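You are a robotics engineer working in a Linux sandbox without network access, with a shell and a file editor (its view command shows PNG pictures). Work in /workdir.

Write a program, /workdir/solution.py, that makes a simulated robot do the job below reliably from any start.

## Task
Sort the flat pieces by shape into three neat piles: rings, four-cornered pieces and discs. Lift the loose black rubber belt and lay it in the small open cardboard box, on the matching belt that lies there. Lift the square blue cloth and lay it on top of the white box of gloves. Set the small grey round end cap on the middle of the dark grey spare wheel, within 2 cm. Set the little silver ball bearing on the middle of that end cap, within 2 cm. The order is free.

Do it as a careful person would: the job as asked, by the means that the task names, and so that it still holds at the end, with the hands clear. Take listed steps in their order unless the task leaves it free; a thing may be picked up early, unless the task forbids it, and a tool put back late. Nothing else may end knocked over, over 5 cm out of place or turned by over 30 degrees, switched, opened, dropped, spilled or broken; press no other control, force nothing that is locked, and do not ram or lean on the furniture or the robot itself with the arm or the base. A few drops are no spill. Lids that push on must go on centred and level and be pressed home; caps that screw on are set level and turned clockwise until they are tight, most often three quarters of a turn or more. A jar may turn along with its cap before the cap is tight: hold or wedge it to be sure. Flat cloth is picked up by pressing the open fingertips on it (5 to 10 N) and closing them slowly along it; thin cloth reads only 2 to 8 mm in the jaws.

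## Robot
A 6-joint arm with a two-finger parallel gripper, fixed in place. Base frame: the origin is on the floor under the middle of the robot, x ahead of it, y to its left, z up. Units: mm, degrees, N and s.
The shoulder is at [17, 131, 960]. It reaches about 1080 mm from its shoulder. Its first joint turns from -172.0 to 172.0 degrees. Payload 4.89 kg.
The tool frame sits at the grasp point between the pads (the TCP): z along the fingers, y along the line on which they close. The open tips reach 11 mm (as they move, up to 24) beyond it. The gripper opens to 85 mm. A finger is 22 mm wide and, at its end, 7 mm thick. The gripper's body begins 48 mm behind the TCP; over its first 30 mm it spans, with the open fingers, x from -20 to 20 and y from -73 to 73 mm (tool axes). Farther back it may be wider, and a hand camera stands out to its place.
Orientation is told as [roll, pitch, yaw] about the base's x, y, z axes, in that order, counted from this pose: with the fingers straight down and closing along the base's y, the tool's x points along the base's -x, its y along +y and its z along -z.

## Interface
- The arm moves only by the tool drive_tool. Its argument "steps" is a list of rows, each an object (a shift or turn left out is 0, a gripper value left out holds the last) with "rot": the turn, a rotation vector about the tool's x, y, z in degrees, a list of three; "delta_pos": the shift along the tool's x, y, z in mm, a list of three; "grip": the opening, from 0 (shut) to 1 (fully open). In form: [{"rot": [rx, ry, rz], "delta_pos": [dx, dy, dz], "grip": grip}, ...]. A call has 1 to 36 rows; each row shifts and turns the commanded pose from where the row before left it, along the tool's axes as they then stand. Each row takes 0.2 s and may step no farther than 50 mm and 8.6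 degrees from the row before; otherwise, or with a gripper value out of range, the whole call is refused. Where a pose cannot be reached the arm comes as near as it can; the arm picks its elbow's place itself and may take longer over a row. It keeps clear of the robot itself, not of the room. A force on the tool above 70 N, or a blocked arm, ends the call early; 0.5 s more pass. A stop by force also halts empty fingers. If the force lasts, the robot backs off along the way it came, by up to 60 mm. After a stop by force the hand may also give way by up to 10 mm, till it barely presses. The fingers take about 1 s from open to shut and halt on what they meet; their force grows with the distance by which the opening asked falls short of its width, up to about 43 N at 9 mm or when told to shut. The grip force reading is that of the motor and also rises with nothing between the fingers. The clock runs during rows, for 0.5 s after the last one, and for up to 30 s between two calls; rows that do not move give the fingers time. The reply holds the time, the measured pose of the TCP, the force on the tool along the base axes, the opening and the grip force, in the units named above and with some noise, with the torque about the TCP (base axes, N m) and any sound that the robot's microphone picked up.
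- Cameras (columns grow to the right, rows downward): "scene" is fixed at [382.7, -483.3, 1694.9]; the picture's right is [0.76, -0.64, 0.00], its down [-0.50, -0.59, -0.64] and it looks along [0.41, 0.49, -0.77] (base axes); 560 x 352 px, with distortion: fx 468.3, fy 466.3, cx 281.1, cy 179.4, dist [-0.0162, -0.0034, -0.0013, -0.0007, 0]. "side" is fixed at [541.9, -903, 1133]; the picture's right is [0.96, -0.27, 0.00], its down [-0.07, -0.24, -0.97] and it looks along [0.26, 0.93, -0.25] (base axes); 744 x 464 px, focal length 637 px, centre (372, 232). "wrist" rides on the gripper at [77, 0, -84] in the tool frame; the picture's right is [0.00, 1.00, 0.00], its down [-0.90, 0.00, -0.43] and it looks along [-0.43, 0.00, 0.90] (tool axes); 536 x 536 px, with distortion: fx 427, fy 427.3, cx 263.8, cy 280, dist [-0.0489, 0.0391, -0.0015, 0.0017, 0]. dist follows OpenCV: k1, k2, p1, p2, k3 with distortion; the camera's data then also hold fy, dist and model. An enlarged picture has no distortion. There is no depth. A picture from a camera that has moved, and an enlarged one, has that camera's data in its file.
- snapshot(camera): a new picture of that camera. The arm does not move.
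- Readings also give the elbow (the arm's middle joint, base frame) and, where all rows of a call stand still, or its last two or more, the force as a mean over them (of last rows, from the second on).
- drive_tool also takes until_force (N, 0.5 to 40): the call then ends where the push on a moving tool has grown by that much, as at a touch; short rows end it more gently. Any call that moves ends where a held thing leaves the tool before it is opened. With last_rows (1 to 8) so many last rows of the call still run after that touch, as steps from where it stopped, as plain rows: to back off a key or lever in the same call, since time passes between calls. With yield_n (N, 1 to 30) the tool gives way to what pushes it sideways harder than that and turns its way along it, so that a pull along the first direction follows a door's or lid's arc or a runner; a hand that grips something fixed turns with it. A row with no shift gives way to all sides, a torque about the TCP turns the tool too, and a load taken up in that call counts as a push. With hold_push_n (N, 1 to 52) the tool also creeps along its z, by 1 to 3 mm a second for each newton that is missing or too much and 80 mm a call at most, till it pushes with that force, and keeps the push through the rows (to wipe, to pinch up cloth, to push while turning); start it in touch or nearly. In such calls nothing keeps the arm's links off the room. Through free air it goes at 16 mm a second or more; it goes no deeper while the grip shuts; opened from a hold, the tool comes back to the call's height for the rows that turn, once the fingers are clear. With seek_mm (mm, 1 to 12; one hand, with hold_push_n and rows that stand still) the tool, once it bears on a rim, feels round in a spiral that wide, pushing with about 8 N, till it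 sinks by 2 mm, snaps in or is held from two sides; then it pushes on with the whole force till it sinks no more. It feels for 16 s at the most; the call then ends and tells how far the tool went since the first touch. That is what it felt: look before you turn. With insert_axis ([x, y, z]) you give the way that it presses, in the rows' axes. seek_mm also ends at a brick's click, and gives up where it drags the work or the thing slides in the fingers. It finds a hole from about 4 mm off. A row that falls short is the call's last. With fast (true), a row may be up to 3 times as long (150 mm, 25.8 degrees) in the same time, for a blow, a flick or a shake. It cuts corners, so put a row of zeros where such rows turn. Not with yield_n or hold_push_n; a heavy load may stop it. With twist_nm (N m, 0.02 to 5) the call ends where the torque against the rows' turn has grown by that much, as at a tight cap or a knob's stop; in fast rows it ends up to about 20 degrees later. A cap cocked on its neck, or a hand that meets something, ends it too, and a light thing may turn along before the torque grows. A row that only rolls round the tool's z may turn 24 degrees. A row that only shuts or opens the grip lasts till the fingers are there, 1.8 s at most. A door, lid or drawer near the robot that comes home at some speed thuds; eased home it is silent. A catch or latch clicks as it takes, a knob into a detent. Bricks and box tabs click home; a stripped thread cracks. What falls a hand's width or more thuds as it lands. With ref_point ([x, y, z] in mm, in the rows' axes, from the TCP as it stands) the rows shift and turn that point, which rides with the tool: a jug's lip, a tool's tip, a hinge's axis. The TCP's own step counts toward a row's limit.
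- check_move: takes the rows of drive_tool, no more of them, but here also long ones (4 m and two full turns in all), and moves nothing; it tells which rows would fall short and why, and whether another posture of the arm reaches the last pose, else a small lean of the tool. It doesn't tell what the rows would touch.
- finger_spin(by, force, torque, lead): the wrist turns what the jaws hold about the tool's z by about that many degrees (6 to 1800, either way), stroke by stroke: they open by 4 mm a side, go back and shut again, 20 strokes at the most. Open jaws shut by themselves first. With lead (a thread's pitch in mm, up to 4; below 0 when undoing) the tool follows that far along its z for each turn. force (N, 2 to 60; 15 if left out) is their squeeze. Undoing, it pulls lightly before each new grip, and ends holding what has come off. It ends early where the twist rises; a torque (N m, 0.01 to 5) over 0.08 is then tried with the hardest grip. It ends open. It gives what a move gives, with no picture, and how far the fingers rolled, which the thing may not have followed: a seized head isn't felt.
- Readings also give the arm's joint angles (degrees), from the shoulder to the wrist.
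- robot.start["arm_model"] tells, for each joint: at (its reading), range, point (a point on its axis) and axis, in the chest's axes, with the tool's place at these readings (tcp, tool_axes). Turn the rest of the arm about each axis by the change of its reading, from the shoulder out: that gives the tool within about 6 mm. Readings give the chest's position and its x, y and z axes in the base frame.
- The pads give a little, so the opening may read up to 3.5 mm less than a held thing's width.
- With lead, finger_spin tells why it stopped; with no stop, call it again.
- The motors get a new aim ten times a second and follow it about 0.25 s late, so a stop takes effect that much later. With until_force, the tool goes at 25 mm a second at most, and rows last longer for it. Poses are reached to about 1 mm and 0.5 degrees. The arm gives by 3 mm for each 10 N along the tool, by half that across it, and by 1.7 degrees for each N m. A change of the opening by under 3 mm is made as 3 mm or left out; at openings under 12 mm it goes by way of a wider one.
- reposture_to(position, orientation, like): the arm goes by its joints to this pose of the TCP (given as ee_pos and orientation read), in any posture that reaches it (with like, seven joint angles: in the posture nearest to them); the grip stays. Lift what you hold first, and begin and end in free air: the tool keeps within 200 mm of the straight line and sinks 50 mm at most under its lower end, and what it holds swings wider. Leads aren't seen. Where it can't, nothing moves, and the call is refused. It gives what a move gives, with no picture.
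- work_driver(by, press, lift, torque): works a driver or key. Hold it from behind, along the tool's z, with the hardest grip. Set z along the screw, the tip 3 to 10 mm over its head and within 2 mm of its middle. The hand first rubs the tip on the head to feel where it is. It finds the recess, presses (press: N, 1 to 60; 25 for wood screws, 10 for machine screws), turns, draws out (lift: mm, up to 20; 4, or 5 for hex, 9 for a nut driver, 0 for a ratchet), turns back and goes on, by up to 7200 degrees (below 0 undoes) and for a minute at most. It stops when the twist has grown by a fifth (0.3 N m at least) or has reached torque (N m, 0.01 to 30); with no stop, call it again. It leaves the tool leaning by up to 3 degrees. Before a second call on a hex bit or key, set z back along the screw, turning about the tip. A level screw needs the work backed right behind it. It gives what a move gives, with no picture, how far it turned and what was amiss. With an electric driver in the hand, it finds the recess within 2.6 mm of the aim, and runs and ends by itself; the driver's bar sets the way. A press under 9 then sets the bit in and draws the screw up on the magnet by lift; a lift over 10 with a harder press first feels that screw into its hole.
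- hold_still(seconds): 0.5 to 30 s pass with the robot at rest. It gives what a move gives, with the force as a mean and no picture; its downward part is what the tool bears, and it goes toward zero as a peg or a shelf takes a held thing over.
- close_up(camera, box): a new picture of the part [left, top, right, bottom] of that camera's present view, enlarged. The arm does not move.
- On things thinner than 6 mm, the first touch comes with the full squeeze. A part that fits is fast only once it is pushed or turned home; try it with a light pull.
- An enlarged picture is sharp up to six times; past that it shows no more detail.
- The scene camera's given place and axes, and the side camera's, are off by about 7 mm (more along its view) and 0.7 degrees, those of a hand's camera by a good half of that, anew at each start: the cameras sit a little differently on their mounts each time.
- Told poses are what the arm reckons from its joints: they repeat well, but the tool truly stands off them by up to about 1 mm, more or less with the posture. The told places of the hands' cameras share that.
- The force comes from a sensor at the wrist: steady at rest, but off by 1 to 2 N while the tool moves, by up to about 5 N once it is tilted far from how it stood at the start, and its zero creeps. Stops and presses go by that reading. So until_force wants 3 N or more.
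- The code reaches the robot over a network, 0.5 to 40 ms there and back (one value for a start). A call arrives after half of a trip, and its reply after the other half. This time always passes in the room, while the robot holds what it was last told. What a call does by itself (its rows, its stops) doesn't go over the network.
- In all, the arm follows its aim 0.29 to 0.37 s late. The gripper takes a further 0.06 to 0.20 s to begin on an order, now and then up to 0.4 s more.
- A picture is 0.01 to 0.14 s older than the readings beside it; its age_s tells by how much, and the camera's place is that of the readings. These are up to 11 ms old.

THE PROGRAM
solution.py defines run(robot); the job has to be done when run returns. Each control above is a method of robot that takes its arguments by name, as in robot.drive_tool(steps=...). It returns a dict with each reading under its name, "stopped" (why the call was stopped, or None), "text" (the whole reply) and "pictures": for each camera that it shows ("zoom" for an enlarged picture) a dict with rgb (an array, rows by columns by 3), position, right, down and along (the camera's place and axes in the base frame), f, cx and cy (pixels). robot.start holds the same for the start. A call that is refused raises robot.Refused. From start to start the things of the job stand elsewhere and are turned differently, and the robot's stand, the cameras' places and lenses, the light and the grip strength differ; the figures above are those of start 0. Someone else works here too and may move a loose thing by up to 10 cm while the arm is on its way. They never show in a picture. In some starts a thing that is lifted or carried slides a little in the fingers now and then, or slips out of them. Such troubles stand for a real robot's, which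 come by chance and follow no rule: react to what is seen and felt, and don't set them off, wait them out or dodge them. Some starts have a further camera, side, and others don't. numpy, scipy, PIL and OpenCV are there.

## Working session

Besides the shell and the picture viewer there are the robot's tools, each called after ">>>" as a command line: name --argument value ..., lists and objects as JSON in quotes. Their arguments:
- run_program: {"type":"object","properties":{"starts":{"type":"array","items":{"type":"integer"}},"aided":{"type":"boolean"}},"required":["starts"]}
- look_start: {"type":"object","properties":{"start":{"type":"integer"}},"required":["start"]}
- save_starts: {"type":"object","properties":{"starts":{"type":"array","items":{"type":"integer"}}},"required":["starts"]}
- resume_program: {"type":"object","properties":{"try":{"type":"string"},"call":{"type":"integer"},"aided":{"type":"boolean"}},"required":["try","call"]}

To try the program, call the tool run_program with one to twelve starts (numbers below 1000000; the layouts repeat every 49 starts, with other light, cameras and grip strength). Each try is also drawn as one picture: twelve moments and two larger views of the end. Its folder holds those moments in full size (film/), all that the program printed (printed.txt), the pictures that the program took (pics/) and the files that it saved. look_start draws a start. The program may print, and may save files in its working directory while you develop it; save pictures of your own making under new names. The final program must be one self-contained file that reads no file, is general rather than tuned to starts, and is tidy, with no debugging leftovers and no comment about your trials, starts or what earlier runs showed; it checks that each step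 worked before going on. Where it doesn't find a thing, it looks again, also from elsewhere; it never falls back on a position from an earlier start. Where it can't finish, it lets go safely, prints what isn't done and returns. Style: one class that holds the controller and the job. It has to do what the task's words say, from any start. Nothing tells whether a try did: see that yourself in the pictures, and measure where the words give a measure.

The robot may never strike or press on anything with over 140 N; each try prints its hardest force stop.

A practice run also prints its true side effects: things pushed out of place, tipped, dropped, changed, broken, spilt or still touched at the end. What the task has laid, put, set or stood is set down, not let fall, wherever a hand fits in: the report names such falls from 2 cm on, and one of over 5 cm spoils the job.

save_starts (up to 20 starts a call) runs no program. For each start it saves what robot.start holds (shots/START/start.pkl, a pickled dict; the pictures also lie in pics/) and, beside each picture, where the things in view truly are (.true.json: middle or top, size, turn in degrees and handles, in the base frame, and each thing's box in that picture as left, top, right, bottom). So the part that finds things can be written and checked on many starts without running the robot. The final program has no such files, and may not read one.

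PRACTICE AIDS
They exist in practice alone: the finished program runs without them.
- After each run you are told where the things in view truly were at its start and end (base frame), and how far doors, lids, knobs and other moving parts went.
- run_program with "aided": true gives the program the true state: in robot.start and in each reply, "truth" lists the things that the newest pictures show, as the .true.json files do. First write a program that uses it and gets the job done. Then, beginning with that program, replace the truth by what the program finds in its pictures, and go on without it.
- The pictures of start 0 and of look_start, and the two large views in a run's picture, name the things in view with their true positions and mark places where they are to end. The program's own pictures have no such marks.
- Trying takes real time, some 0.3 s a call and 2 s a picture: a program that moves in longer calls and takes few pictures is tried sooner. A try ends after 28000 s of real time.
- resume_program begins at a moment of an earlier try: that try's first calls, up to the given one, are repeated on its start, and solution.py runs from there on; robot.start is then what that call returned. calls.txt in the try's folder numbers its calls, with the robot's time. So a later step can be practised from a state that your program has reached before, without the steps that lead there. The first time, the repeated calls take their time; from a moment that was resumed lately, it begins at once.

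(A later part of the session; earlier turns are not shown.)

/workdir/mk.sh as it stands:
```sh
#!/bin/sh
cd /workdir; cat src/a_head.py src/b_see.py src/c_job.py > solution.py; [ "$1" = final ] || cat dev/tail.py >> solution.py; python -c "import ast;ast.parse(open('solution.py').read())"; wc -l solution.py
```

>>> run_program --starts '[76,69,65,52,70,71]'

```text
start 76: the program ran to its end; ended at 200 s after 122 calls; force stops 0; side effects: none; picture: runs/036_start76/film.png
truly, at the start (base frame, mm): roll end cap middle [776.0, 219.0, 788.0], turned -31.0 degrees; spare wheel middle [976.0, 273.0, 791.0], turned 90.0 degrees; ball bearing middle [758.0, 38.0, 783.0], turned 120.0 degrees; new belt middle [875.0, 400.0, 786.0]; belt box middle [600.0, 522.0, 796.0], turned 159.0 degrees; microfibre cloth middle [682.0, -202.0, 783.0], its own corners [[562.0, -90.0, 783.0], [568.0, -314.0, 784.0], [795.0, -309.0, 783.0], [788.0, -85.0, 784.0]], 100% lying open; box of nitrile gloves middle [908.0, -135.0, 813.0], turned 68.0 degrees
truly, at the end (base frame, mm): roll end cap middle [975.0, 272.0, 811.0], turned -74.0 degrees; spare wheel middle [976.0, 273.0, 791.0], turned 90.0 degrees; ball bearing middle [977.0, 273.0, 822.0], turned 136.0 degrees; new belt middle [602.0, 518.0, 804.0]; belt box middle [600.0, 522.0, 796.0], turned 159.0 degrees; microfibre cloth middle [910.0, -138.0, 845.0], its own corners [[944.0, -123.0, 849.0], [870.0, -10.0, 809.0], [786.0, -213.0, 826.0], [952.0, -140.0, 849.0]], 65% lying open; box of nitrile gloves middle [908.0, -135.0, 813.0], turned 68.0 degrees; drill clutch ring middle [1002.0, -356.0, 978.0], turned to 60.0 degrees (shut 0.0, open 120.0); drill chuck middle [1031.0, -343.0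, 978.0], turned to 0.0 degrees (shut 0.0, open 360.0); yellow direction slider middle [959.0, -376.0, 951.0], slid to 0.0 (shut -5.0, open 5.0); drill trigger middle [973.0, -370.0, 934.0], slid to -0.0 (shut 0.0, open 8.0); brown cordless drill middle [936.0, -387.0, 916.0], turned 25.0 degrees; brown-band battery middle [955.0, -378.0, 811.0], turned 25.0 degrees; black pen torch middle [1136.0, -200.0, 791.0], turned -90.0 degrees
truly, parts that move: belt box lid turns from 0 (shut) to 150 (open) degrees: 150 at the start, 150 to 150 on the way, 150 at the end; worn bristle barrel turns from 0 (shut) to 360 (open) degrees: -0 at the start, -0 to -0 on the way, -0 at the end; white height cam turns from 0 (shut) to 180 (open) degrees: 0 at the start, 0 to 0 on the way, 0 at the end; west vacuum wheel turns from 0 (shut) to 360 (open) degrees: -0 at the start, -0 to -0 on the way, -0 at the end; grey recline pedal turns from 0 (shut) to -14 (open) degrees: 0 at the start, 0 to 0 on the way, 0 at the end; east vacuum wheel turns from 0 (shut) to 360 (open) degrees: 0 at the start, 0 to 0 on the way, 0 at the end; drill trigger slides from 0 (shut) to 8 (open) mm: -0 at the start, -0 to -0 on the way, -0 at the end; drill clutch ring turns from 0 (shut) to 120 (open) degrees: 60 at the start, 60 to 60 on the way, 60 at the end
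under 0.77
under 0.71
All four steps are done and checked.
200s 27 pictures

start 69: the program ran to its end; ended at 201 s after 122 calls; force stops 0; side effects: none; picture: runs/036_start69/film.png
truly, at the start (base frame, mm): roll end cap middle [582.0, 81.0, 788.0], turned -153.0 degrees; spare wheel middle [758.0, 189.0, 791.0], turned 65.0 degrees; ball bearing middle [740.0, 47.0, 783.0], turned -91.0 degrees; new belt middle [825.0, 450.0, 786.0]; belt box middle [577.0, 702.0, 796.0], turned -152.0 degrees; microfibre cloth middle [632.0, -152.0, 783.0], its own corners [[512.0, -40.0, 783.0], [519.0, -264.0, 784.0], [745.0, -259.0, 783.0], [738.0, -35.0, 784.0]], 100% lying open; box of nitrile gloves middle [866.0, -111.0, 813.0], turned 56.0 degrees
truly, at the end (base frame, mm): roll end cap middle [756.0, 188.0, 811.0], turned -164.0 degrees; spare wheel middle [758.0, 189.0, 791.0], turned 65.0 degrees; ball bearing middle [757.0, 189.0, 822.0], turned -97.0 degrees; new belt middle [574.0, 704.0, 804.0]; belt box middle [577.0, 702.0, 796.0], turned -152.0 degrees; microfibre cloth middle [864.0, -112.0, 855.0], its own corners [[863.0, -85.0, 849.0], [752.0, -178.0, 846.0], [791.0, -191.0, 852.0], [910.0, -103.0, 849.0]], 54% lying open; box of nitrile gloves middle [866.0, -111.0, 813.0], turned 56.0 degrees; drill clutch ring middle [952.0, -306.0, 978.0], turned to 60.0 degrees (shut 0.0, open 120.0); drill chuck middle [981.0, -292.0, 978.0], turned to 0.0 degrees (shut 0.0, open 360.0); yellow direction slider middle [909.0, -326.0, 951.0], slid to 0.0 (shut -5.0, open 5.0); drill trigger middle [923.0, -319.0, 934.0], slid to -0.0 (shut 0.0, open 8.0); brown cordless drill middle [886.0, -336.0, 916.0], turned 25.0 degrees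; brown-band battery middle [905.0, -327.0, 811.0], turned 25.0 degrees; black pen torch middle [1086.0, -150.0, 791.0], turned -90.0 degrees
truly, parts that move: yellow direction slider slides from -5 (shut) to 5 (open) mm: 0 at the start, 0 to 0 on the way, 0 at the end; drill trigger slides from 0 (shut) to 8 (open) mm: -0 at the start, -0 to -0 on the way, -0 at the end; drill clutch ring turns from 0 (shut) to 120 (open) degrees: 60 at the start, 60 to 60 on the way, 60 at the end; belt box lid turns from 0 (shut) to 150 (open) degrees: 150 at the start, 150 to 150 on the way, 150 at the end; worn bristle barrel turns from 0 (shut) to 360 (open) degrees: -0 at the start, -0 to -0 on the way, -0 at the end; white height cam turns from 0 (shut) to 180 (open) degrees: 0 at the start, 0 to 0 on the way, 0 at the end; new bristle barrel turns from 0 (shut) to 360 (open) degrees: 0 at the start, 0 to 0 on the way, 0 at the end; drill chuck turns from 0 (shut) to 360 (open) degrees: 0 at the start, 0 to 0 on the way, 0 at the end
under 0.71
under 0.75
All four steps are done and checked.
201s 27 pictures

start 65: the program ran to its end; ended at 201 s after 122 calls; force stops 0; side effects: none; picture: runs/036_start65/film.png
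truly, at the start (base frame, mm): roll end cap middle [669.0, -7.0, 788.0], turned -60.0 degrees; spare wheel middle [915.0, 82.0, 791.0], turned 171.0 degrees; ball bearing middle [613.0, 122.0, 783.0], turned -62.0 degrees; new belt middle [825.0, 400.0, 786.0]; belt box middle [606.0, 345.0, 796.0], turned -55.0 degrees; microfibre cloth middle [632.0, -202.0, 783.0], its own corners [[512.0, -90.0, 783.0], [518.0, -314.0, 784.0], [745.0, -309.0, 783.0], [738.0, -85.0, 784.0]], 100% lying open; box of nitrile gloves middle [875.0, -180.0, 813.0], turned 99.0 degrees; brown cordless drill middle [886.0, -387.0, 916.0], turned 25.0 degrees
truly, at the end (base frame, mm): roll end cap middle [914.0, 82.0, 811.0], turned -84.0 degrees; spare wheel middle [915.0, 82.0, 791.0], turned 171.0 degrees; ball bearing middle [914.0, 82.0, 822.0], turned -71.0 degrees; new belt middle [603.0, 343.0, 804.0]; belt box middle [606.0, 345.0, 796.0], turned -55.0 degrees; microfibre cloth middle [872.0, -180.0, 851.0], its own corners [[894.0, -143.0, 849.0], [780.0, -142.0, 797.0], [782.0, -218.0, 814.0], [903.0, -203.0, 849.0]], 54% lying open; box of nitrile gloves middle [875.0, -180.0, 813.0], turned 99.0 degrees; drill clutch ring middle [952.0, -356.0, 978.0], turned to 60.0 degrees (shut 0.0, open 120.0); drill chuck middle [981.0, -343.0, 978.0], turned to 0.0 degrees (shut 0.0, open 360.0); yellow direction slider middle [909.0, -376.0, 951.0], slid to 0.0 (shut -5.0, open 5.0); drill trigger middle [923.0, -370.0, 934.0], slid to -0.0 (shut 0.0, open 8.0); brown cordless drill middle [886.0, -387.0, 916.0], turned 25.0 degrees; sole plate screw middle [1012.0, -6.0, 828.0], turned -90.0 degrees; brown-band battery middle [905.0, -378.0, 811.0], turned 25.0 degrees; black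 pen torch middle [1086.0, -200.0, 791.0], turned -90.0 degrees
truly, parts that move: drill trigger slides from 0 (shut) to 8 (open) mm: -0 at the start, -0 to -0 on the way, -0 at the end; drill clutch ring turns from 0 (shut) to 120 (open) degrees: 60 at the start, 60 to 60 on the way, 60 at the end; yellow direction slider slides from -5 (shut) to 5 (open) mm: 0 at the start, 0 to 0 on the way, 0 at the end; belt box lid turns from 0 (shut) to 150 (open) degrees: 150 at the start, 150 to 150 on the way, 150 at the end; worn bristle barrel turns from 0 (shut) to 360 (open) degrees: -0 at the start, -0 to -0 on the way, -0 at the end; white height cam turns from 0 (shut) to 180 (open) degrees: 0 at the start, 0 to 0 on the way, 0 at the end; west vacuum wheel turns from 0 (shut) to 360 (open) degrees: -0 at the start, -0 to -0 on the way, -0 at the end; east vacuum wheel turns from 0 (shut) to 360 (open) degrees: 0 at the start, 0 to 0 on the way, 0 at the end
under 0.75
under 0.76
All four steps are done and checked.
201s 27 pictures

start 52: the program ran to its end; ended at 196 s after 122 calls; force stops 0; side effects: none; picture: runs/036_start52/film.png
truly, at the start (base frame, mm): roll end cap middle [748.0, 166.0, 788.0], turned -132.0 degrees; spare wheel middle [923.0, 62.0, 791.0], turned -133.0 degrees; ball bearing middle [626.0, 19.0, 783.0], turned -25.0 degrees; new belt middle [875.0, 400.0, 786.0]; belt box middle [634.0, 360.0, 796.0], turned 169.0 degrees; microfibre cloth middle [682.0, -202.0, 783.0], its own corners [[562.0, -90.0, 783.0], [569.0, -314.0, 784.0], [795.0, -309.0, 783.0], [788.0, -85.0, 784.0]], 100% lying open; box of nitrile gloves middle [949.0, -186.0, 813.0], turned -80.0 degrees; belt box lid middle [611.0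, 244.0, 845.0], turned to 150.0 degrees (shut 0.0, open 150.0); boxed belt middle [634.0, 360.0, 790.0]
truly, at the end (base frame, mm): roll end cap middle [921.0, 63.0, 811.0], turned -176.0 degrees; spare wheel middle [923.0, 62.0, 791.0], turned -133.0 degrees; ball bearing middle [922.0, 64.0, 822.0], turned -19.0 degrees; new belt middle [637.0, 358.0, 804.0]; belt box middle [634.0, 360.0, 796.0], turned 169.0 degrees; microfibre cloth middle [940.0, -183.0, 850.0], its own corners [[968.0, -145.0, 849.0], [839.0, -163.0, 807.0], [850.0, -173.0, 808.0], [969.0, -217.0, 849.0]], 48% lying open; box of nitrile gloves middle [949.0, -186.0, 813.0], turned -80.0 degrees; drill clutch ring middle [1002.0, -356.0, 978.0], turned to 60.0 degrees (shut 0.0, open 120.0); drill chuck middle [1031.0, -342.0, 978.0], turned to 0.0 degrees (shut 0.0, open 360.0); yellow direction slider middle [959.0, -376.0, 951.0], slid to 0.0 (shut -5.0, open 5.0); drill trigger middle [973.0, -369.0, 934.0], slid to -0.0 (shut 0.0, open 8.0); brown cordless drill middle [936.0, -386.0, 916.0], turned 25.0 degrees; sole plate screw middle [1062.0, -6.0, 828.0], turned -90.0 degrees; brown-band battery middle [955.0, -377.0, 811.0], turned 25.0 degrees; sole plate screw middle [1120.0, 3.0, 852.0], turned -90.0 degrees; black pen torch middle [1136.0, -200.0, 791.0], turned -90.0 degrees
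truly, parts that move: belt box lid turns from 0 (shut) to 150 (open) degrees: 150 at the start, 150 to 150 on the way, 150 at the end; worn bristle barrel turns from 0 (shut) to 360 (open) degrees: -0 at the start, -0 to -0 on the way, -0 at the end; white height cam turns from 0 (shut) to 180 (open) degrees: 0 at the start, 0 to 0 on the way, 0 at the end; new bristle barrel turns from 0 (shut) to 360 (open) degrees: 0 at the start, 0 to 0 on the way, 0 at the end; west vacuum wheel turns from 0 (shut) to 360 (open) degrees: -0 at the start, -0 to -0 on the way, -0 at the end; east vacuum wheel turns from 0 (shut) to 360 (open) degrees: 0 at the start, 0 to 0 on the way, 0 at the end; drill chuck turns from 0 (shut) to 360 (open) degrees: 0 at the start, 0 to 0 on the way, 0 at the end; yellow direction slider slides from -5 (shut) to 5 (open) mm: 0 at the start, 0 to 0 on the way, 0 at the end
under 0.76
under 0.76
All four steps are done and checked.
196s 27 pictures

start 70: the program ran to its end; ended at 195 s after 122 calls; force stops 0; side effects: none; picture: runs/036_start70/film.png
truly, at the start (base frame, mm): roll end cap middle [659.0, 292.0, 788.0], turned -55.0 degrees; spare wheel middle [643.0, 127.0, 791.0], turned 94.0 degrees; ball bearing middle [604.0, 30.0, 783.0], turned -61.0 degrees; new belt middle [875.0, 400.0, 786.0]; belt box middle [696.0, 595.0, 796.0], turned -108.0 degrees; microfibre cloth middle [682.0, -202.0, 783.0], its own corners [[562.0, -90.0, 783.0], [568.0, -314.0, 784.0], [795.0, -309.0, 783.0], [788.0, -85.0, 784.0]], 100% lying open; box of nitrile gloves middle [897.0, -160.0, 813.0], turned -103.0 degrees
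truly, at the end (base frame, mm): roll end cap middle [641.0, 127.0, 811.0], turned -78.0 degrees; spare wheel middle [643.0, 127.0, 791.0], turned 94.0 degrees; ball bearing middle [641.0, 127.0, 822.0], turned -79.0 degrees; new belt middle [696.0, 591.0, 804.0]; belt box middle [696.0, 595.0, 796.0], turned -108.0 degrees; microfibre cloth middle [889.0, -157.0, 850.0], its own corners [[928.0, -134.0, 849.0], [805.0, -96.0, 806.0], [812.0, -115.0, 806.0], [921.0, -266.0, 850.0]], 51% lying open; box of nitrile gloves middle [897.0, -160.0, 813.0], turned -103.0 degrees; drill clutch ring middle [1002.0, -356.0, 978.0], turned to 60.0 degrees (shut 0.0, open 120.0); yellow direction slider middle [959.0, -376.0, 951.0], slid to 0.0 (shut -5.0, open 5.0); drill chuck middle [1031.0, -343.0, 978.0], turned to 0.0 degrees (shut 0.0, open 360.0); brown cordless drill middle [936.0, -387.0, 916.0], turned 25.0 degrees; drill trigger middle [973.0, -370.0, 934.0], slid to -0.0 (shut 0.0, open 8.0); brown-band battery middle [955.0, -378.0, 811.0], turned 25.0 degrees; black pen torch middle [1136.0, -200.0, 791.0], turned -90.0 degrees
truly, parts that move: belt box lid turns from 0 (shut) to 150 (open) degrees: 150 at the start, 150 to 150 on the way, 150 at the end; worn bristle barrel turns from 0 (shut) to 360 (open) degrees: -0 at the start, -0 to -0 on the way, -0 at the end; white height cam turns from 0 (shut) to 180 (open) degrees: 0 at the start, 0 to 0 on the way, 0 at the end; west vacuum wheel turns from 0 (shut) to 360 (open) degrees: -0 at the start, -0 to -0 on the way, -0 at the end; new bristle barrel turns from 0 (shut) to 360 (open) degrees: 0 at the start, 0 to 0 on the way, 0 at the end; drill trigger slides from 0 (shut) to 8 (open) mm: -0 at the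 start, -0 to -0 on the way, -0 at the end; drill clutch ring turns from 0 (shut) to 120 (open) degrees: 60 at the start, 60 to 60 on the way, 60 at the end; drill chuck turns from 0 (shut) to 360 (open) degrees: 0 at the start, 0 to 0 on the way, 0 at the end
under 0.73
under 0.76
All four steps are done and checked.
195s 27 pictures

start 71: the program ran to its end; ended at 206 s after 125 calls; force stops 0; side effects: none; picture: runs/036_start71/film.png
truly, at the start (base frame, mm): roll end cap middle [633.0, 119.0, 788.0], turned -16.0 degrees; spare wheel middle [772.0, 269.0, 791.0], turned -45.0 degrees; ball bearing middle [691.0, -65.0, 783.0], turned 164.0 degrees; new belt middle [825.0, 400.0, 786.0]; belt box middle [552.0, 270.0, 796.0], turned 13.0 degrees; microfibre cloth middle [632.0, -202.0, 783.0], its own corners [[512.0, -90.0, 783.0], [519.0, -314.0, 784.0], [745.0, -309.0, 783.0], [738.0, -85.0, 784.0]], 100% lying open; box of nitrile gloves middle [831.0, -77.0, 813.0], turned -91.0 degrees; boxed belt middle [552.0, 270.0, 790.0]
truly, at the end (base frame, mm): roll end cap middle [771.0, 268.0, 811.0], turned 20.0 degrees; spare wheel middle [772.0, 269.0, 791.0], turned -45.0 degrees; ball bearing middle [769.0, 267.0, 822.0], turned 89.0 degrees; new belt middle [549.0, 271.0, 804.0]; belt box middle [552.0, 270.0, 796.0], turned 13.0 degrees; microfibre cloth middle [824.0, -74.0, 850.0], its own corners [[851.0, -47.0, 849.0], [728.0, -40.0, 808.0], [732.0, -54.0, 812.0], [847.0, -112.0, 849.0]], 49% lying open; box of nitrile gloves middle [831.0, -77.0, 813.0], turned -91.0 degrees; drill clutch ring middle [952.0, -356.0, 978.0], turned to 60.0 degrees (shut 0.0, open 120.0); drill chuck middle [981.0, -342.0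, 978.0], turned to 0.0 degrees (shut 0.0, open 360.0); sole plate screw middle [1012.0, -6.0, 828.0], turned -90.0 degrees; drill trigger middle [923.0, -369.0, 934.0], slid to -0.0 (shut 0.0, open 8.0); brown cordless drill middle [886.0, -386.0, 916.0], turned 25.0 degrees; sole plate screw middle [1070.0, 3.0, 852.0], turned -90.0 degrees; worn bristle barrel middle [1036.0, 141.0, 820.0], turned to -0.0 degrees (shut 0.0, open 360.0)
truly, parts that move: drill trigger slides from 0 (shut) to 8 (open) mm: -0 at the start, -0 to -0 on the way, -0 at the end; drill clutch ring turns from 0 (shut) to 120 (open) degrees: 60 at the start, 60 to 60 on the way, 60 at the end; yellow direction slider slides from -5 (shut) to 5 (open) mm: 0 at the start, 0 to 0 on the way, 0 at the end; belt box lid turns from 0 (shut) to 150 (open) degrees: 150 at the start, 150 to 150 on the way, 150 at the end; worn bristle barrel turns from 0 (shut) to 360 (open) degrees: -0 at the start, -0 to -0 on the way, -0 at the end; white height cam turns from 0 (shut) to 180 (open) degrees: 0 at the start, 0 to 0 on the way, 0 at the end; new bristle barrel turns from 0 (shut) to 360 (open) degrees: 0 at the start, 0 to 0 on the way, 0 at the end; drill chuck turns from 0 (shut) to 360 (open) degrees: 0 at the start, 0 to 0 on the way, 0 at the end
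under 0.75
under 0.74
All four steps are done and checked.
206s 28 pictures
```

```bash
cd /workdir; ls runs/036_start76 runs/036_start76/film | head -40; python dev/rp.py 036_start76:26 036_start69:26 036_start65:26 036_start52:26 036_start70:26 036_start71:27
```

```text
runs/036_start76:
calls.txt
film
film.png
log.pkl
pics
printed.txt
solution.py
trace.txt

runs/036_start76/film:
00_0s.png
01_11s.png
02_52s.png
03_63s.png
04_78s.png
05_90s.png
06_109s.png
07_122s.png
08_140s.png
09_156s.png
10_189s.png
11_200s.png
```

View /workdir/v/m1.png

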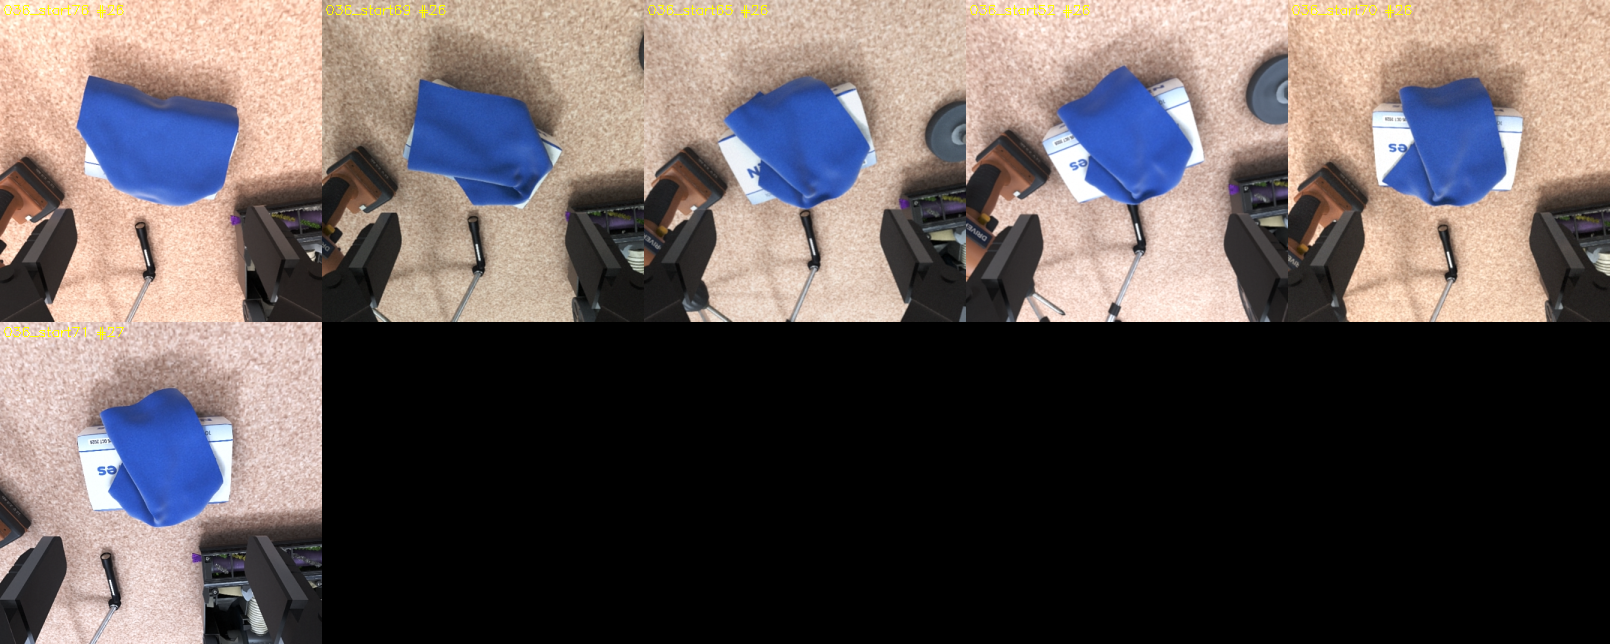

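View /workdir/runs/036_start52/film.png

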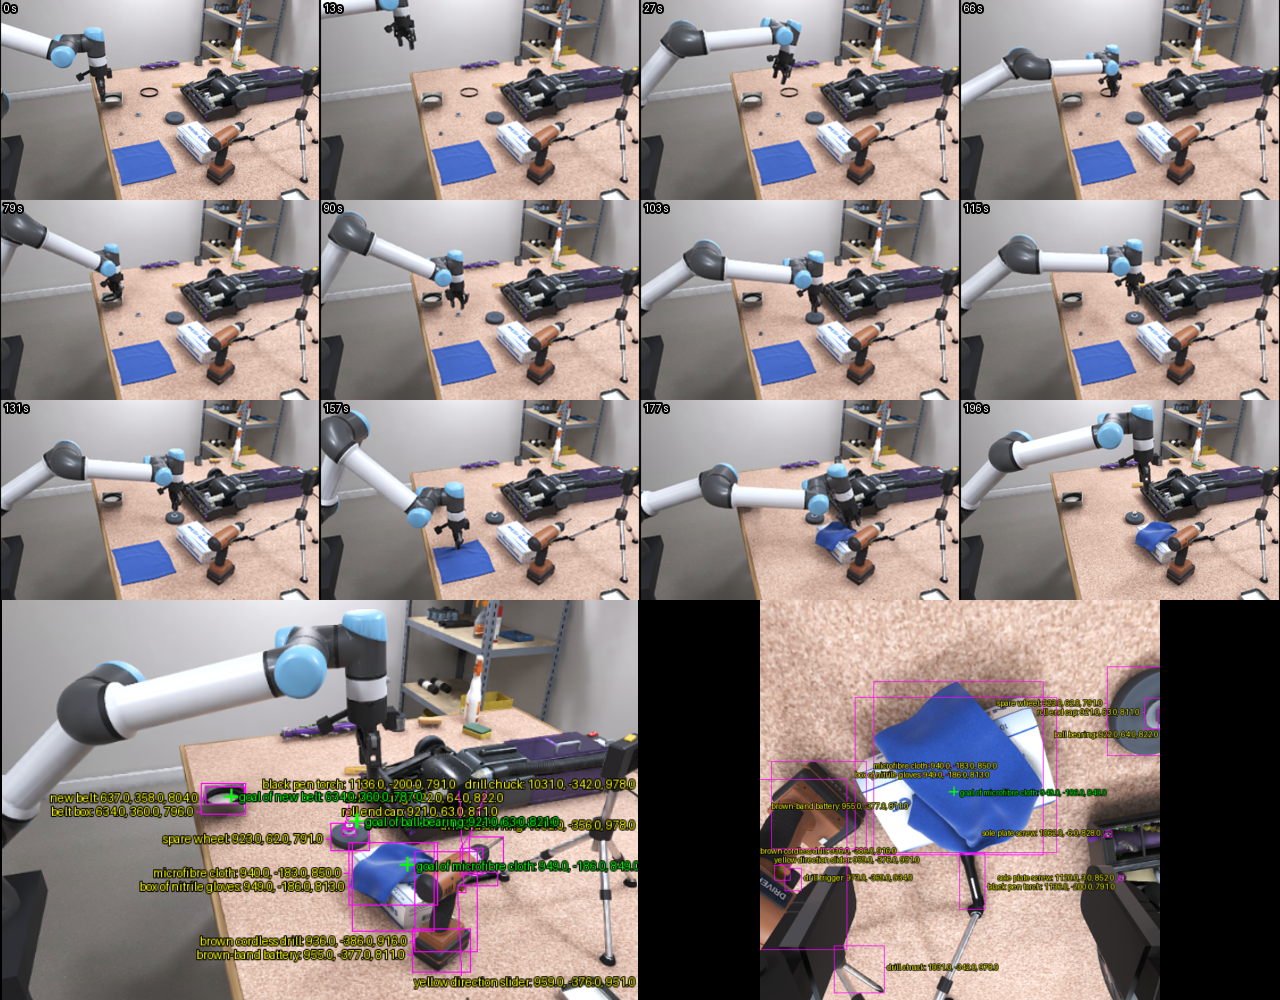

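```bash
cd /workdir; cat dev/x_cloth.py | head -70; echo ------; cat dev/x_cloth2.py | head -90; ls runs | awk -F_ '{print $1}' | uniq -c | awk '{printf "%s:%s ", $2,$1}'
```

```text
N={'spare wheel':'wheel','roll end cap':'cap','ball bearing':'bearing','new belt':'belt','belt box':'belt box','box of nitrile gloves':'glove box','microfibre cloth':'cloth'}
def tru(robot):
    r=robot.snapshot(camera='scene')
    return {o['name']:o for o in r['truth']}
def run(robot):
    job=BenchJob(robot)
    T={o['name']:o for o in robot.start['truth']}
    job.bench=780.; job.mount=np.zeros(6)
    job.things={N[n]:SimpleNamespace(score=1,place=at_height(o['centre'],780),yaw=(o.get('yaw') or 0)+(90 if n=='belt box' else 0)) for n,o in T.items() if n in N}
    box=job.things['glove box']
    C=np.array(T['microfibre cloth']['own_corners']); mid=C.mean(0); mid[2]=784
    job.things['cloth'].yaw=angle_of(C[1]-C[0])
    if VARIANT['pinch']=='edge': outs=[(C[k]+C[k-1])/2-mid for k in range(4)]; inset=VARIANT['inset']
    else: outs=[C[k]-mid for k in range(4)]; inset=38
    poses=[job.hand_at(at_height(mid+o-way(angle_of(o))*inset,784),angle_of(o)-90) for o in outs]
    grasp=job.easiest(poses,28,['cloth'])[0]
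    job.opening=28.
    job.travel(raised(grasp,30))
    job.move(raised(grasp,-14),step=4,until_force=5)
    job.drive([{"grip": max(share, 0) * 28 / FULL_OPENING} for share in 1 - np.arange(10) / 7], hold_push_n=7)
    job.opening=0.
    job.shut_on("cloth", 0.8, 25, [job.pose[:3]])
    hanging = pose_of(at_height(mid,780) + UP * 330, grasp[3])
    job.move(grasp + (hanging - grasp) * [0.2, 0.2, 0.4, 0, 0, 0], hanging, step=30)
    top=box.place+UP*66
    def along(angle): return [job.hand_at(top + way(angle) * a + UP * h, angle - 90) for a,h in VARIANT['path']]
    angle=min(box.yaw+np.array(VARIANT['angles']),key=lambda a: abs(wrap(a-35))+max(apart(along(a)[-1],job.hub)-980,0))
    path=along(angle)
    job.move(raised(path[0],1110-path[0][2]),step=25)
    c=tru(robot).get('microfibre cloth'); print('w',job.width,'hang',c and (np.array(c['own_corners'])-job.pose[:3]).round().tolist())
    job.move(*path[:2],step=25); job.move(*path[2:-1],step=15); job.move(path[-1],step=10,until_force=6)
    job.held=None; job.set_jaws(34)
    job.move(np.concatenate([job.pose[:3] - job.axes[:, 2] * 90, job.pose[3:]]), step=25)
    job.opening=85.; job.travel(job.view_pose(top,230))
    r=robot.snapshot(camera='wrist')
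    cv2.imwrite('end.png',r['pictures']['wrist']['rgb'][...,::-1])
    c={o['name']:o for o in r['truth']}['microfibre cloth']
    A=np.array([way(angle),way(angle+90),UP])
    print('drag',round(angle),'centre',(A@(c['centre']-top)).round(),'open',c['lies_open'],'top',c['top_z'],((np.array(c['own_corners'])-top)@A.T).round().tolist())
------


N={'spare wheel':'wheel','roll end cap':'cap','ball bearing':'bearing','new belt':'belt','belt box':'belt box','box of nitrile gloves':'glove box','microfibre cloth':'cloth'}
def tru(robot):
    r=robot.snapshot(camera='side' if 'side' in robot.start['pictures'] else 'scene')
    return {o['name']:o for o in r['truth']}
def run(robot):
    job=BenchJob(robot)
    T={o['name']:o for o in robot.start['truth']}
    job.bench=780.; job.mount=np.zeros(6)
    job.things={N[n]:SimpleNamespace(score=1,place=at_height(o['centre'],780),yaw=(o.get('yaw') or 0)+(90 if n=='belt box' else 0)) for n,o in T.items() if n in N}
    box=job.things['glove box']
    C=np.array(T['microfibre cloth']['own_corners']); mid=C.mean(0); mid[2]=784
    cy=job.things['cloth'].yaw=angle_of(C[1]-C[0])
    grasp=job.easiest([job.hand_at(mid,cy+VARIANT['twist']+a) for a in (0,90,180,270)],28,['cloth'])[0]
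    op=job.opening=VARIANT['open']
    job.travel(raised(grasp,30))
    job.move(raised(grasp,-14),step=4,until_force=5)
    job.drive([{"grip": max(share, 0) * op / FULL_OPENING} for share in 1 - np.arange(10) / 7], hold_push_n=7)
    job.opening=0.
    job.shut_on("cloth", 0.8, 25, [job.pose[:3]])
    job.move(raised(grasp,260),step=25)
    top=box.place+UP*66
    yaw=min(box.yaw+VARIANT['twist']+np.array(VARIANT['angles']),key=lambda a:abs(wrap(a-job.heading(top))))
    end=job.hand_at(top,yaw)
    job.move(raised(end,190),step=25)
    c=tru(robot).get('microfibre cloth'); print('w',job.width,'hang',c and (np.array(c['own_corners'])-job.pose[:3]).round().tolist())
    job.move(raised(end,10),step=VARIANT['step'],**({'until_force':6} if VARIANT['step']<12 else {}))
    job.held=None; job.set_jaws(op+6)
    job.move(np.concatenate([job.pose[:3] - job.axes[:, 2] * 90, job.pose[3:]]), step=25)
    job.opening=85.; job.travel(job.view_pose(top,230))
    r=robot.snapshot(camera='wrist')
    cv2.imwrite('end.png',r['pictures']['wrist']['rgb'][...,::-1])
    c={o['name']:o for o in r['truth']}['microfibre cloth']
    A=np.array([way(box.yaw),way(box.yaw+90),UP])
    print('centre',(A@(c['centre']-top)).round(),'open',c['lies_open'],'top',c['top_z'],((np.array(c['own_corners'])-top)@A.T).round().tolist())
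003:1 004:1 005:1 006:1 007:1 008:1 009:1 010:1 011:1 012:1 013:1 014:8 015:1 016:6 017:3 018:2 019:2 020:10 021:1 022:1 023:8 024:1 025:1 026:12 027:11 028:8 029:6 030:1 031:6 032:6 033:6 034:6 035:6 036:6 
```

```bash
cd /workdir; for f in $(grep -l "open" runs/0[01]*/printed.txt runs/02[0-2]*/printed.txt 2>/dev/null); do d=$(dirname $f); echo "$d $(grep -h '^VARIANT' $d/solution.py | cut -c1-150) :: $(grep -h 'centre' $f | cut -c1-110)"; done | head -40
```

```text
runs/005_start9  :: {'name': 'microfibre cloth', 'centre': [733.0, -258.0, 941.0], 'corners': [[788.0, -311.0, 946.0], [763.0, -19
{'name': 'microfibre cloth', 'centre': [967.0, -183.0, 862.0], 'corners': [[1027.0, -231.0, 850.0], [1011.0, -
runs/006_start9  :: {'name': 'microfibre cloth', 'centre': [736.0, -251.0, 965.0], 'corners': [[796.0, -307.0, 935.0], [760.0, -17
{'name': 'microfibre cloth', 'centre': [961.0, -183.0, 851.0], 'corners': [[1074.0, -235.0, 823.0], [1011.0, -
runs/007_start9  :: {'name': 'microfibre cloth', 'centre': [974.0, -182.0, 876.0], 'corners': [[1057.0, -227.0, 793.0], [1015.0, -
{'name': 'microfibre cloth', 'centre': [956.0, -185.0, 852.0], 'corners': [[1075.0, -240.0, 818.0], [1003.0, -
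runs/008_start9  :: {'name': 'microfibre cloth', 'centre': [1005.0, -233.0, 881.0], 'corners': [[1104.0, -223.0, 783.0], [964.0, -
{'name': 'microfibre cloth', 'centre': [971.0, -169.0, 841.0], 'corners': [[1071.0, -220.0, 783.0], [1010.0, -
runs/009_start9  :: {'name': 'microfibre cloth', 'centre': [780.0, -254.0, 961.0], 'corners': [[865.0, -223.0, 924.0], [770.0, -19
{'name': 'microfibre cloth', 'centre': [975.0, -177.0, 836.0], 'corners': [[1070.0, -265.0, 783.0], [1006.0, -
runs/017_start3 VARIANT=dict(pinch='edge',inset=28,angles=[0,180],path=[(-190,200),(-160,150),(-80,130),(15,70),(85,10)]) :: drag 100 centre [-10.   8.  10.] open 0.49 top 877.0 [[27.0, 21.0, 3.0], [-125.0, 46.0, -4.0], [-112.0, 56.0, 
runs/017_start5 VARIANT=dict(pinch='edge',inset=28,angles=[0,180],path=[(-190,200),(-160,150),(-80,130),(15,70),(85,10)]) :: drag 71 centre [-7.  6.  9.] open 0.5 top 876.0 [[20.0, 19.0, 3.0], [-124.0, 52.0, 3.0], [-111.0, 51.0, 12.0],
runs/017_start6 VARIANT=dict(pinch='edge',inset=28,angles=[0,180],path=[(-190,200),(-160,150),(-80,130),(15,70),(85,10)]) :: drag 90 centre [-7.  8.  9.] open 0.56 top 874.0 [[39.0, 13.0, 3.0], [-116.0, 77.0, -7.0], [-123.0, 7.0, 17.0]
runs/018_start3 VARIANT=dict(pinch='edge',inset=28,angles=[90,270],path=[(-150,190),(-120,110),(-50,85),(25,50),(90,10)]) :: drag 10 centre [ 0. -4.  3.] open 0.57 top 874.0 [[48.0, 13.0, 3.0], [-94.0, 44.0, -31.0], [-82.0, -98.0, -38.
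runs/018_start6 VARIANT=dict(pinch='edge',inset=28,angles=[90,270],path=[(-150,190),(-120,110),(-50,85),(25,50),(90,10)]) :: drag 360 centre [-5.  7.  3.] open 0.47 top 870.0 [[35.0, 19.0, 3.0], [-76.0, 72.0, -45.0], [-108.0, 33.0, -16
runs/019_start6 VARIANT=dict(twist=0,open=24.,angles=[90,270],step=30) :: centre [-15.  -5.  18.] open 0.32 top 906.0 [[44.0, 74.0, -2.0], [-10.0, 39.0, 6.0], [-15.0, -64.0, 0.0], [30.
```

```bash
cd /workdir; cat mkx.sh; cp -r src src_v3; sed -e "s/angle - 90) for a,h in VARIANT/angle - 90 + VARIANT['flip']) for a,h in VARIANT/" -e "s/grasp=job.easiest(poses,28,\['cloth'\])\[0\]/grasp=job.easiest([job.hand_at(p[:3],p[3]+VARIANT['flip']) for p in poses],28,['cloth'])[0] if False else job.easiest(poses,28,['cloth'])[0]/" dev/x_cloth.py > dev/x_cloth3.py; grep -n "flip" dev/x_cloth3.py | cut -c1-200
```

```text
#!/bin/sh
cd /workdir; cat src/a_head.py src/b_see.py src/c_job.py > solution.py; echo "$2" >> solution.py; cat dev/$1 >> solution.py
18:    grasp=job.easiest([job.hand_at(p[:3],p[3]+VARIANT['flip']) for p in poses],28,['cloth'])[0] if False else job.easiest(poses,28,['cloth'])[0]
28:    def along(angle): return [job.hand_at(top + way(angle) * a + UP * h, angle - 90 + VARIANT['flip']) for a,h in VARIANT['path']]
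```

```bash
cd /workdir; sed -e "s/angle_of(o)-90) for o in outs/angle_of(o)-90+VARIANT['flip']) for o in outs/" -e "s/abs(wrap(a-35))+max(apart(along(a)\[-1\],job.hub)-980,0)/abs(wrap(a-job.heading(top)-25))/" dev/x_cloth.py > dev/x_cloth3.py; ./mkx.sh x_cloth3.py "VARIANT=dict(pinch='edge',flip=180,inset=28,angles=[0,90,180,270],path=[(-190,215),(-160,150),(-70,110),(20,58),(90,10)])"
```

```text
(no output)
```

>>> run_program --starts '[3,5,20]' --aided true

```text
start 3: the program ran to its end; ended at 30 s after 13 calls; force stops 0; side effects: none; picture: runs/037_start3/film.png
truly, at the start (base frame, mm): roll end cap middle [748.0, 166.0, 788.0], turned -132.0 degrees; spare wheel middle [923.0, 62.0, 791.0], turned -133.0 degrees; ball bearing middle [626.0, 19.0, 783.0], turned -25.0 degrees; new belt middle [875.0, 400.0, 786.0]; belt box middle [634.0, 360.0, 796.0], turned 169.0 degrees; microfibre cloth middle [682.0, -202.0, 783.0], its own corners [[562.0, -90.0, 783.0], [568.0, -314.0, 784.0], [795.0, -309.0, 783.0], [788.0, -85.0, 784.0]], 100% lying open; box of nitrile gloves middle [949.0, -186.0, 813.0], turned -80.0 degrees; belt box lid middle [611.0, 244.0, 845.0], turned to 150.0 degrees (shut 0.0, open 150.0); boxed belt middle [634.0, 360.0, 790.0]
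truly, at the end (base frame, mm): roll end cap middle [748.0, 166.0, 788.0], turned -132.0 degrees; spare wheel middle [923.0, 62.0, 791.0], turned -133.0 degrees; ball bearing middle [626.0, 19.0, 783.0], turned -25.0 degrees; new belt middle [875.0, 400.0, 786.0]; belt box middle [634.0, 360.0, 796.0], turned 169.0 degrees; microfibre cloth middle [949.0, -181.0, 854.0], its own corners [[856.0, -193.0, 805.0], [997.0, -66.0, 871.0], [987.0, -255.0, 857.0], [867.0, -208.0, 809.0]], 45% lying open; box of nitrile gloves middle [949.0, -186.0, 813.0], turned -80.0 degrees; drill clutch ring middle [1002.0, -356.0, 978.0], turned to 60.0 degrees (shut 0.0, open 120.0); drill chuck middle [1031.0, -343.0, 978.0], turned to 0.0 degrees (shut 0.0, open 360.0); yellow direction slider middle [959.0, -376.0, 951.0], slid to 0.0 (shut -5.0, open 5.0); drill trigger middle [973.0, -370.0, 934.0], slid to -0.0 (shut 0.0, open 8.0); brown cordless drill middle [936.0, -387.0, 916.0], turned 25.0 degrees; sole plate screw middle [1062.0, -6.0, 828.0], turned -90.0 degrees; brown-band battery middle [955.0, -378.0, 811.0], turned 25.0 degrees; sole plate screw middle [1120.0, 3.0, 852.0], turned -90.0 degrees; black pen torch middle [1136.0, -200.0, 791.0], turned -90.0 degrees
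truly, parts that move: belt box lid turns from 0 (shut) to 150 (open) degrees: 150 at the start, 150 to 150 on the way, 150 at the end; drill clutch ring turns from 0 (shut) to 120 (open) degrees: 60 at the start, 60 to 60 on the way, 60 at the end; drill chuck turns from 0 (shut) to 360 (open) degrees: 0 at the start, 0 to 0 on the way, 0 at the end; worn bristle barrel turns from 0 (shut) to 360 (open) degrees: -0 at the start, -0 to -0 on the way, -0 at the end; east vacuum wheel turns from 0 (shut) to 360 (open) degrees: 0 at the start, 0 to 0 on the way, 0 at the end; white height cam turns from 0 (shut) to 180 (open) degrees: 0 at the start, 0 to 0 on the way, 0 at the end; yellow direction slider slides from -5 (shut) to 5 (open) mm: 0 at the start, 0 to 0 on the way, 0 at the end; drill trigger slides from 0 (shut) to 8 (open) mm: -0 at the start, -0 to -0 on the way, -0 at the end
w 3.1 hang [[52.0, 15.0, -203.0], [-42.0, 38.0, -82.0], [-16.0, -63.0, -76.0], [40.0, -9.0, -208.0]]
drag 10 centre [1. 5. 8.] open 0.45 top 880.0 [[-93.0, 9.0, -41.0], [68.0, 110.0, 25.0], [25.0, -75.0, 11.0], [-85.0, -7.0, -37.0]]

start 5: the program ran to its end; ended at 32 s after 13 calls; force stops 0; side effects: none; picture: runs/037_start5/film.png
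truly, at the start (base frame, mm): roll end cap middle [662.0, 131.0, 788.0], turned -15.0 degrees; spare wheel middle [931.0, 95.0, 791.0], turned 41.0 degrees; ball bearing middle [854.0, 202.0, 783.0], turned -94.0 degrees; new belt middle [925.0, 350.0, 786.0]; belt box middle [637.0, 482.0, 796.0], turned -91.0 degrees; microfibre cloth middle [732.0, -252.0, 783.0], its own corners [[612.0, -140.0, 783.0], [618.0, -364.0, 784.0], [845.0, -359.0, 783.0], [838.0, -135.0, 784.0]], 100% lying open; box of nitrile gloves middle [1005.0, -229.0, 813.0], turned -109.0 degrees
truly, at the end (base frame, mm): roll end cap middle [662.0, 131.0, 788.0], turned -15.0 degrees; spare wheel middle [931.0, 95.0, 791.0], turned 41.0 degrees; ball bearing middle [854.0, 202.0, 783.0], turned -94.0 degrees; new belt middle [925.0, 350.0, 786.0]; belt box middle [637.0, 482.0, 796.0], turned -91.0 degrees; microfibre cloth middle [1014.0, -233.0, 848.0], its own corners [[920.0, -179.0, 823.0], [1096.0, -197.0, 887.0], [1053.0, -364.0, 825.0], [899.0, -225.0, 824.0]], 57% lying open; box of nitrile gloves middle [1004.0, -229.0, 813.0], turned -109.0 degrees; drill clutch ring middle [1052.0, -406.0, 978.0], turned to 60.0 degrees (shut 0.0, open 120.0); yellow direction slider middle [1009.0, -426.0, 951.0], slid to 0.0 (shut -5.0, open 5.0); drill chuck middle [1081.0, -393.0, 978.0], turned to 0.0 degrees (shut 0.0, open 360.0); brown cordless drill middle [986.0, -437.0, 916.0], turned 25.0 degrees; drill trigger middle [1023.0, -420.0, 934.0], slid to -0.0 (shut 0.0, open 8.0); sole plate screw middle [1112.0, -56.0, 828.0], turned -90.0 degrees; brown-band battery middle [1005.0, -428.0, 811.0], turned 25.0 degrees; sole plate screw middle [1170.0, -47.0, 852.0], turned -90.0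 degrees; black pen torch middle [1186.0, -250.0, 791.0], turned -90.0 degrees
truly, parts that move: drill trigger slides from 0 (shut) to 8 (open) mm: -0 at the start, -0 to -0 on the way, -0 at the end; drill clutch ring turns from 0 (shut) to 120 (open) degrees: 60 at the start, 60 to 60 on the way, 60 at the end; drill chuck turns from 0 (shut) to 360 (open) degrees: 0 at the start, 0 to 0 on the way, 0 at the end; worn bristle barrel turns from 0 (shut) to 360 (open) degrees: -0 at the start, -0 to -0 on the way, -0 at the end; east vacuum wheel turns from 0 (shut) to 360 (open) degrees: 0 at the start, 0 to 0 on the way, 0 at the end; yellow direction slider slides from -5 (shut) to 5 (open) mm: 0 at the start, 0 to 0 on the way, 0 at the end
w 3.3 hang [[44.0, -8.0, -206.0], [-15.0, 57.0, -82.0], [-40.0, -52.0, -76.0], [18.0, -21.0, -210.0]]
drag -19 centre [10. -1.  2.] open 0.57 top 887.0 [[-97.0, 20.0, -23.0], [76.0, 60.0, 41.0], [89.0, -112.0, -21.0], [-102.0, -31.0, -22.0]]

start 20: the program ran to its end; ended at 30 s after 13 calls; force stops 0; side effects: none; picture: runs/037_start20/film.png
truly, at the start (base frame, mm): roll end cap middle [582.0, 81.0, 788.0], turned -153.0 degrees; spare wheel middle [758.0, 189.0, 791.0], turned 65.0 degrees; ball bearing middle [740.0, 47.0, 783.0], turned -91.0 degrees; new belt middle [825.0, 450.0, 786.0]; belt box middle [577.0, 702.0, 796.0], turned -152.0 degrees; microfibre cloth middle [632.0, -152.0, 783.0], its own corners [[512.0, -40.0, 783.0], [519.0, -264.0, 784.0], [745.0, -259.0, 783.0], [738.0, -35.0, 784.0]], 100% lying open; box of nitrile gloves middle [866.0, -111.0, 813.0], turned 56.0 degrees; belt box lid middle [633.0, 597.0, 845.0], turned to 150.0 degrees (shut 0.0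, open 150.0)
truly, at the end (base frame, mm): roll end cap middle [582.0, 81.0, 788.0], turned -153.0 degrees; spare wheel middle [758.0, 189.0, 791.0], turned 65.0 degrees; ball bearing middle [740.0, 47.0, 783.0], turned -91.0 degrees; new belt middle [825.0, 450.0, 786.0]; belt box middle [577.0, 702.0, 796.0], turned -152.0 degrees; microfibre cloth middle [870.0, -109.0, 854.0], its own corners [[810.0, -210.0, 848.0], [814.0, -29.0, 860.0], [1001.0, -110.0, 859.0], [825.0, -226.0, 852.0]], 57% lying open; box of nitrile gloves middle [866.0, -111.0, 813.0], turned 56.0 degrees; drill clutch ring middle [952.0, -306.0, 978.0], turned to 60.0 degrees (shut 0.0, open 120.0); drill chuck middle [981.0, -292.0, 978.0], turned to 0.0 degrees (shut 0.0, open 360.0); yellow direction slider middle [909.0, -326.0, 951.0], slid to 0.0 (shut -5.0, open 5.0); drill trigger middle [923.0, -319.0, 934.0], slid to -0.0 (shut 0.0, open 8.0); brown cordless drill middle [886.0, -336.0, 916.0], turned 25.0 degrees; sole plate screw middle [1012.0, 44.0, 828.0], turned -90.0 degrees; brown-band battery middle [905.0, -327.0, 811.0], turned 25.0 degrees; black pen torch middle [1086.0, -150.0, 791.0], turned -90.0 degrees
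truly, parts that move: belt box lid turns from 0 (shut) to 150 (open) degrees: 150 at the start, 150 to 150 on the way, 150 at the end; drill trigger slides from 0 (shut) to 8 (open) mm: -0 at the start, -0 to -0 on the way, -0 at the end; drill clutch ring turns from 0 (shut) to 120 (open) degrees: 60 at the start, 60 to 60 on the way, 60 at the end; drill chuck turns from 0 (shut) to 360 (open) degrees: 0 at the start, 0 to 0 on the way, 0 at the end; worn bristle barrel turns from 0 (shut) to 360 (open) degrees: -0 at the start, -0 to -0 on the way, -0 at the end; east vacuum wheel turns from 0 (shut) to 360 (open) degrees: 0 at the start, 0 to 0 on the way, 0 at the end; white height cam turns from 0 (shut) to 180 (open) degrees: 0 at the start, 0 to 0 on the way, 0 at the end; yellow direction slider slides from -5 (shut) to 5 (open) mm: 0 at the start, 0 to 0 on the way, 0 at the end
w 3.1 hang [[32.0, 38.0, -203.0], [-63.0, 16.0, -80.0], [12.0, -65.0, -70.0], [42.0, 16.0, -206.0]]
drag 56 centre [ 4. -2.  8.] open 0.57 top 880.0 [[-113.0, -9.0, 2.0], [39.0, 89.0, 14.0], [76.0, -111.0, 13.0], [-118.0, -30.0, 6.0]]
```

```bash
cd /workdir; cat dev/x_fault.py; cat mkf.sh; ./mk.sh final; python - <<'EOF'
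import ast,collections
s=open('/workdir/solution.py').read(); t=ast.parse(s)
defs=[n.name for n in ast.walk(t) if isinstance(n,(ast.FunctionDef,ast.ClassDef))]
defs+=[x.id for n in t.body if isinstance(n,ast.Assign) for x in n.targets if isinstance(x,ast.Name)]
defs+=[a.asname or a.name for n in t.body if isinstance(n,(ast.Import,ast.ImportFrom)) for a in n.names]
uses=collections.Counter([n.id for n in ast.walk(t) if isinstance(n,ast.Name) and isinstance(n.ctx,ast.Load)]+[n.attr for n in ast.walk(t) if isinstance(n,ast.Attribute) and isinstance(n.ctx,ast.Load)])
print('unused',[d for d in defs if not uses[d]])
st={n.attr for n in ast.walk(t) if isinstance(n,ast.Attribute) and isinstance(n.ctx,ast.Store)}|{k.arg for n in ast.walk(t) if isinstance(n,ast.Call) and getattr(n.func,'id','')=='SimpleNamespace' for k in n.keywords if k.arg}
print('attrs',[a for a in st if not uses[a]])
for f in ast.walk(t):
    if isinstance(f,ast.FunctionDef):
        loads={n.id for n in ast.walk(f) if isinstance(n,ast.Name) and isinstance(n.ctx,ast.Load)}
        un=[n.id for n in ast.walk(f) if isinstance(n,ast.Name) and isinstance(n.ctx,ast.Store) and n.id not in loads and n.id!='_']+[a.arg for a in f.args.args if a.arg not in loads]
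        if un: print(f.name,un)
print([i+1 for i,l in enumerate(s.split('\n')) if len(l)>120])
EOF
```

```text
# ---- fault injection (development only)
BELT_ROWS=globals().get("BELT_ROWS",(3,42)); _FAULT={}
def _faulty_drive(old, self, rows, **o):
    name=self.held and self.held.name
    if name in _FAULT and not o.get('hold_push_n') and 'delta_pos' in rows[0]:
        if _FAULT[name] < len(rows):
            k=_FAULT.pop(name)
            if k: old(self, rows[:k], **o)
            print(f'{self._t:.0f}s FAULT drop {name} at', self.pose[:3].round())
            _say('FAULT', name)
            self.robot.drive_tool(steps=[{'grip':(self.width+25)/85}]); self.robot.hold_still(seconds=0.6)
            return old(self, [{'grip':0.0}])
        _FAULT[name]-=len(rows)
    return old(self, rows, **o)
_wrap('drive', _faulty_drive)
def _faulty_drape(old, self, box):
    if 'shift' in _FAULT:
        s=_FAULT.pop('shift'); print('FAULT glove box off by', s.round()); box.place=box.place+s
    return old(self, box)
_wrap('drape_poses', _faulty_drape)
def _faulty_release(old, self, opening):
    if self.held: _FAULT.pop(self.held.name, None)
    return old(self, opening)
_wrap('release', _faulty_release)
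_plain_run=run
def run(robot):
    rng=np.random.default_rng(int(robot.start['pictures']['wrist']['rgb'].sum())+SEED)
    for n,(a,b) in dict(belt=BELT_ROWS,cap=(2,18),bearing=(2,18),cloth=(8,55)).items():
        if n in WHICH: _FAULT[n]=int(rng.integers(a,b))
    if 'shift' in WHICH and ('cloth' not in WHICH or rng.random()<0.4):
        _FAULT.pop('cloth',None); _FAULT['shift']=way(rng.uniform(0,360))*rng.uniform(45,95)
    _plain_run(robot)
if globals().get('ONLY'):
    def _only(old, self):
        self.get_bearings()
        steps=dict(belt=(self.box_belt,self.check_belt),cloth=(self.lay_cloth,self.check_cloth))
        for _ in range(2):
            self.see_to(*steps[ONLY])
            if not self.fails(steps[ONLY][1]): break
        else: print('NOT DONE')
    _wrap('run',_only)
if globals().get('STALE'):
    _SR=np.random.default_rng(0); _LATE={}
    def _stale(old, self):
        global _SR
        old(self); _SR=np.random.default_rng(int(self.things['cap'].place[0]*100)+SEED)
        names=list(self.things); _SR.shuffle(names)
        for n in (names[:3] if STALE==1 else STALE):
            s=way(_SR.uniform(0,360))*_SR.uniform(85,100); t=self.things[n]; t.place=t.place+s
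            if n=='belt': t.wall=[(f+s,a) for f,a in t.wall]
            print('STALE',n,s.round())
        for n,(a,b) in LATE.items(): _LATE[n]=way(_SR.uniform(0,360))*_SR.uniform(a,b)
    _wrap('get_bearings',_stale)
    def _late(old, self, name, *a):
        t=old(self,name,*a)
        if name in _LATE and (self.held or name not in('wheel','belt box')):
            s=_LATE.pop(name); t.place=t.place+s; print(f'{self._t:.0f}s LATE',name,s.round())
            if name=='belt': t.wall=[(f+s,a) for f,a in t.wall]
            if name=='cloth': t.points=t.points+s
        return t
    _wrap('home_in',_late)
#!/bin/sh
cd /workdir; cat src/a_head.py src/b_see.py src/c_job.py dev/tail.py > solution.py; echo "$1" >> solution.py; cat dev/x_fault.py >> solution.py
1160 solution.py
unused ['__init__']
attrs []
hand ['self']
[161, 174, 209, 238, 332, 398, 435, 439, 451, 462, 483, 787, 875, 985, 1001, 1014, 1039]
```

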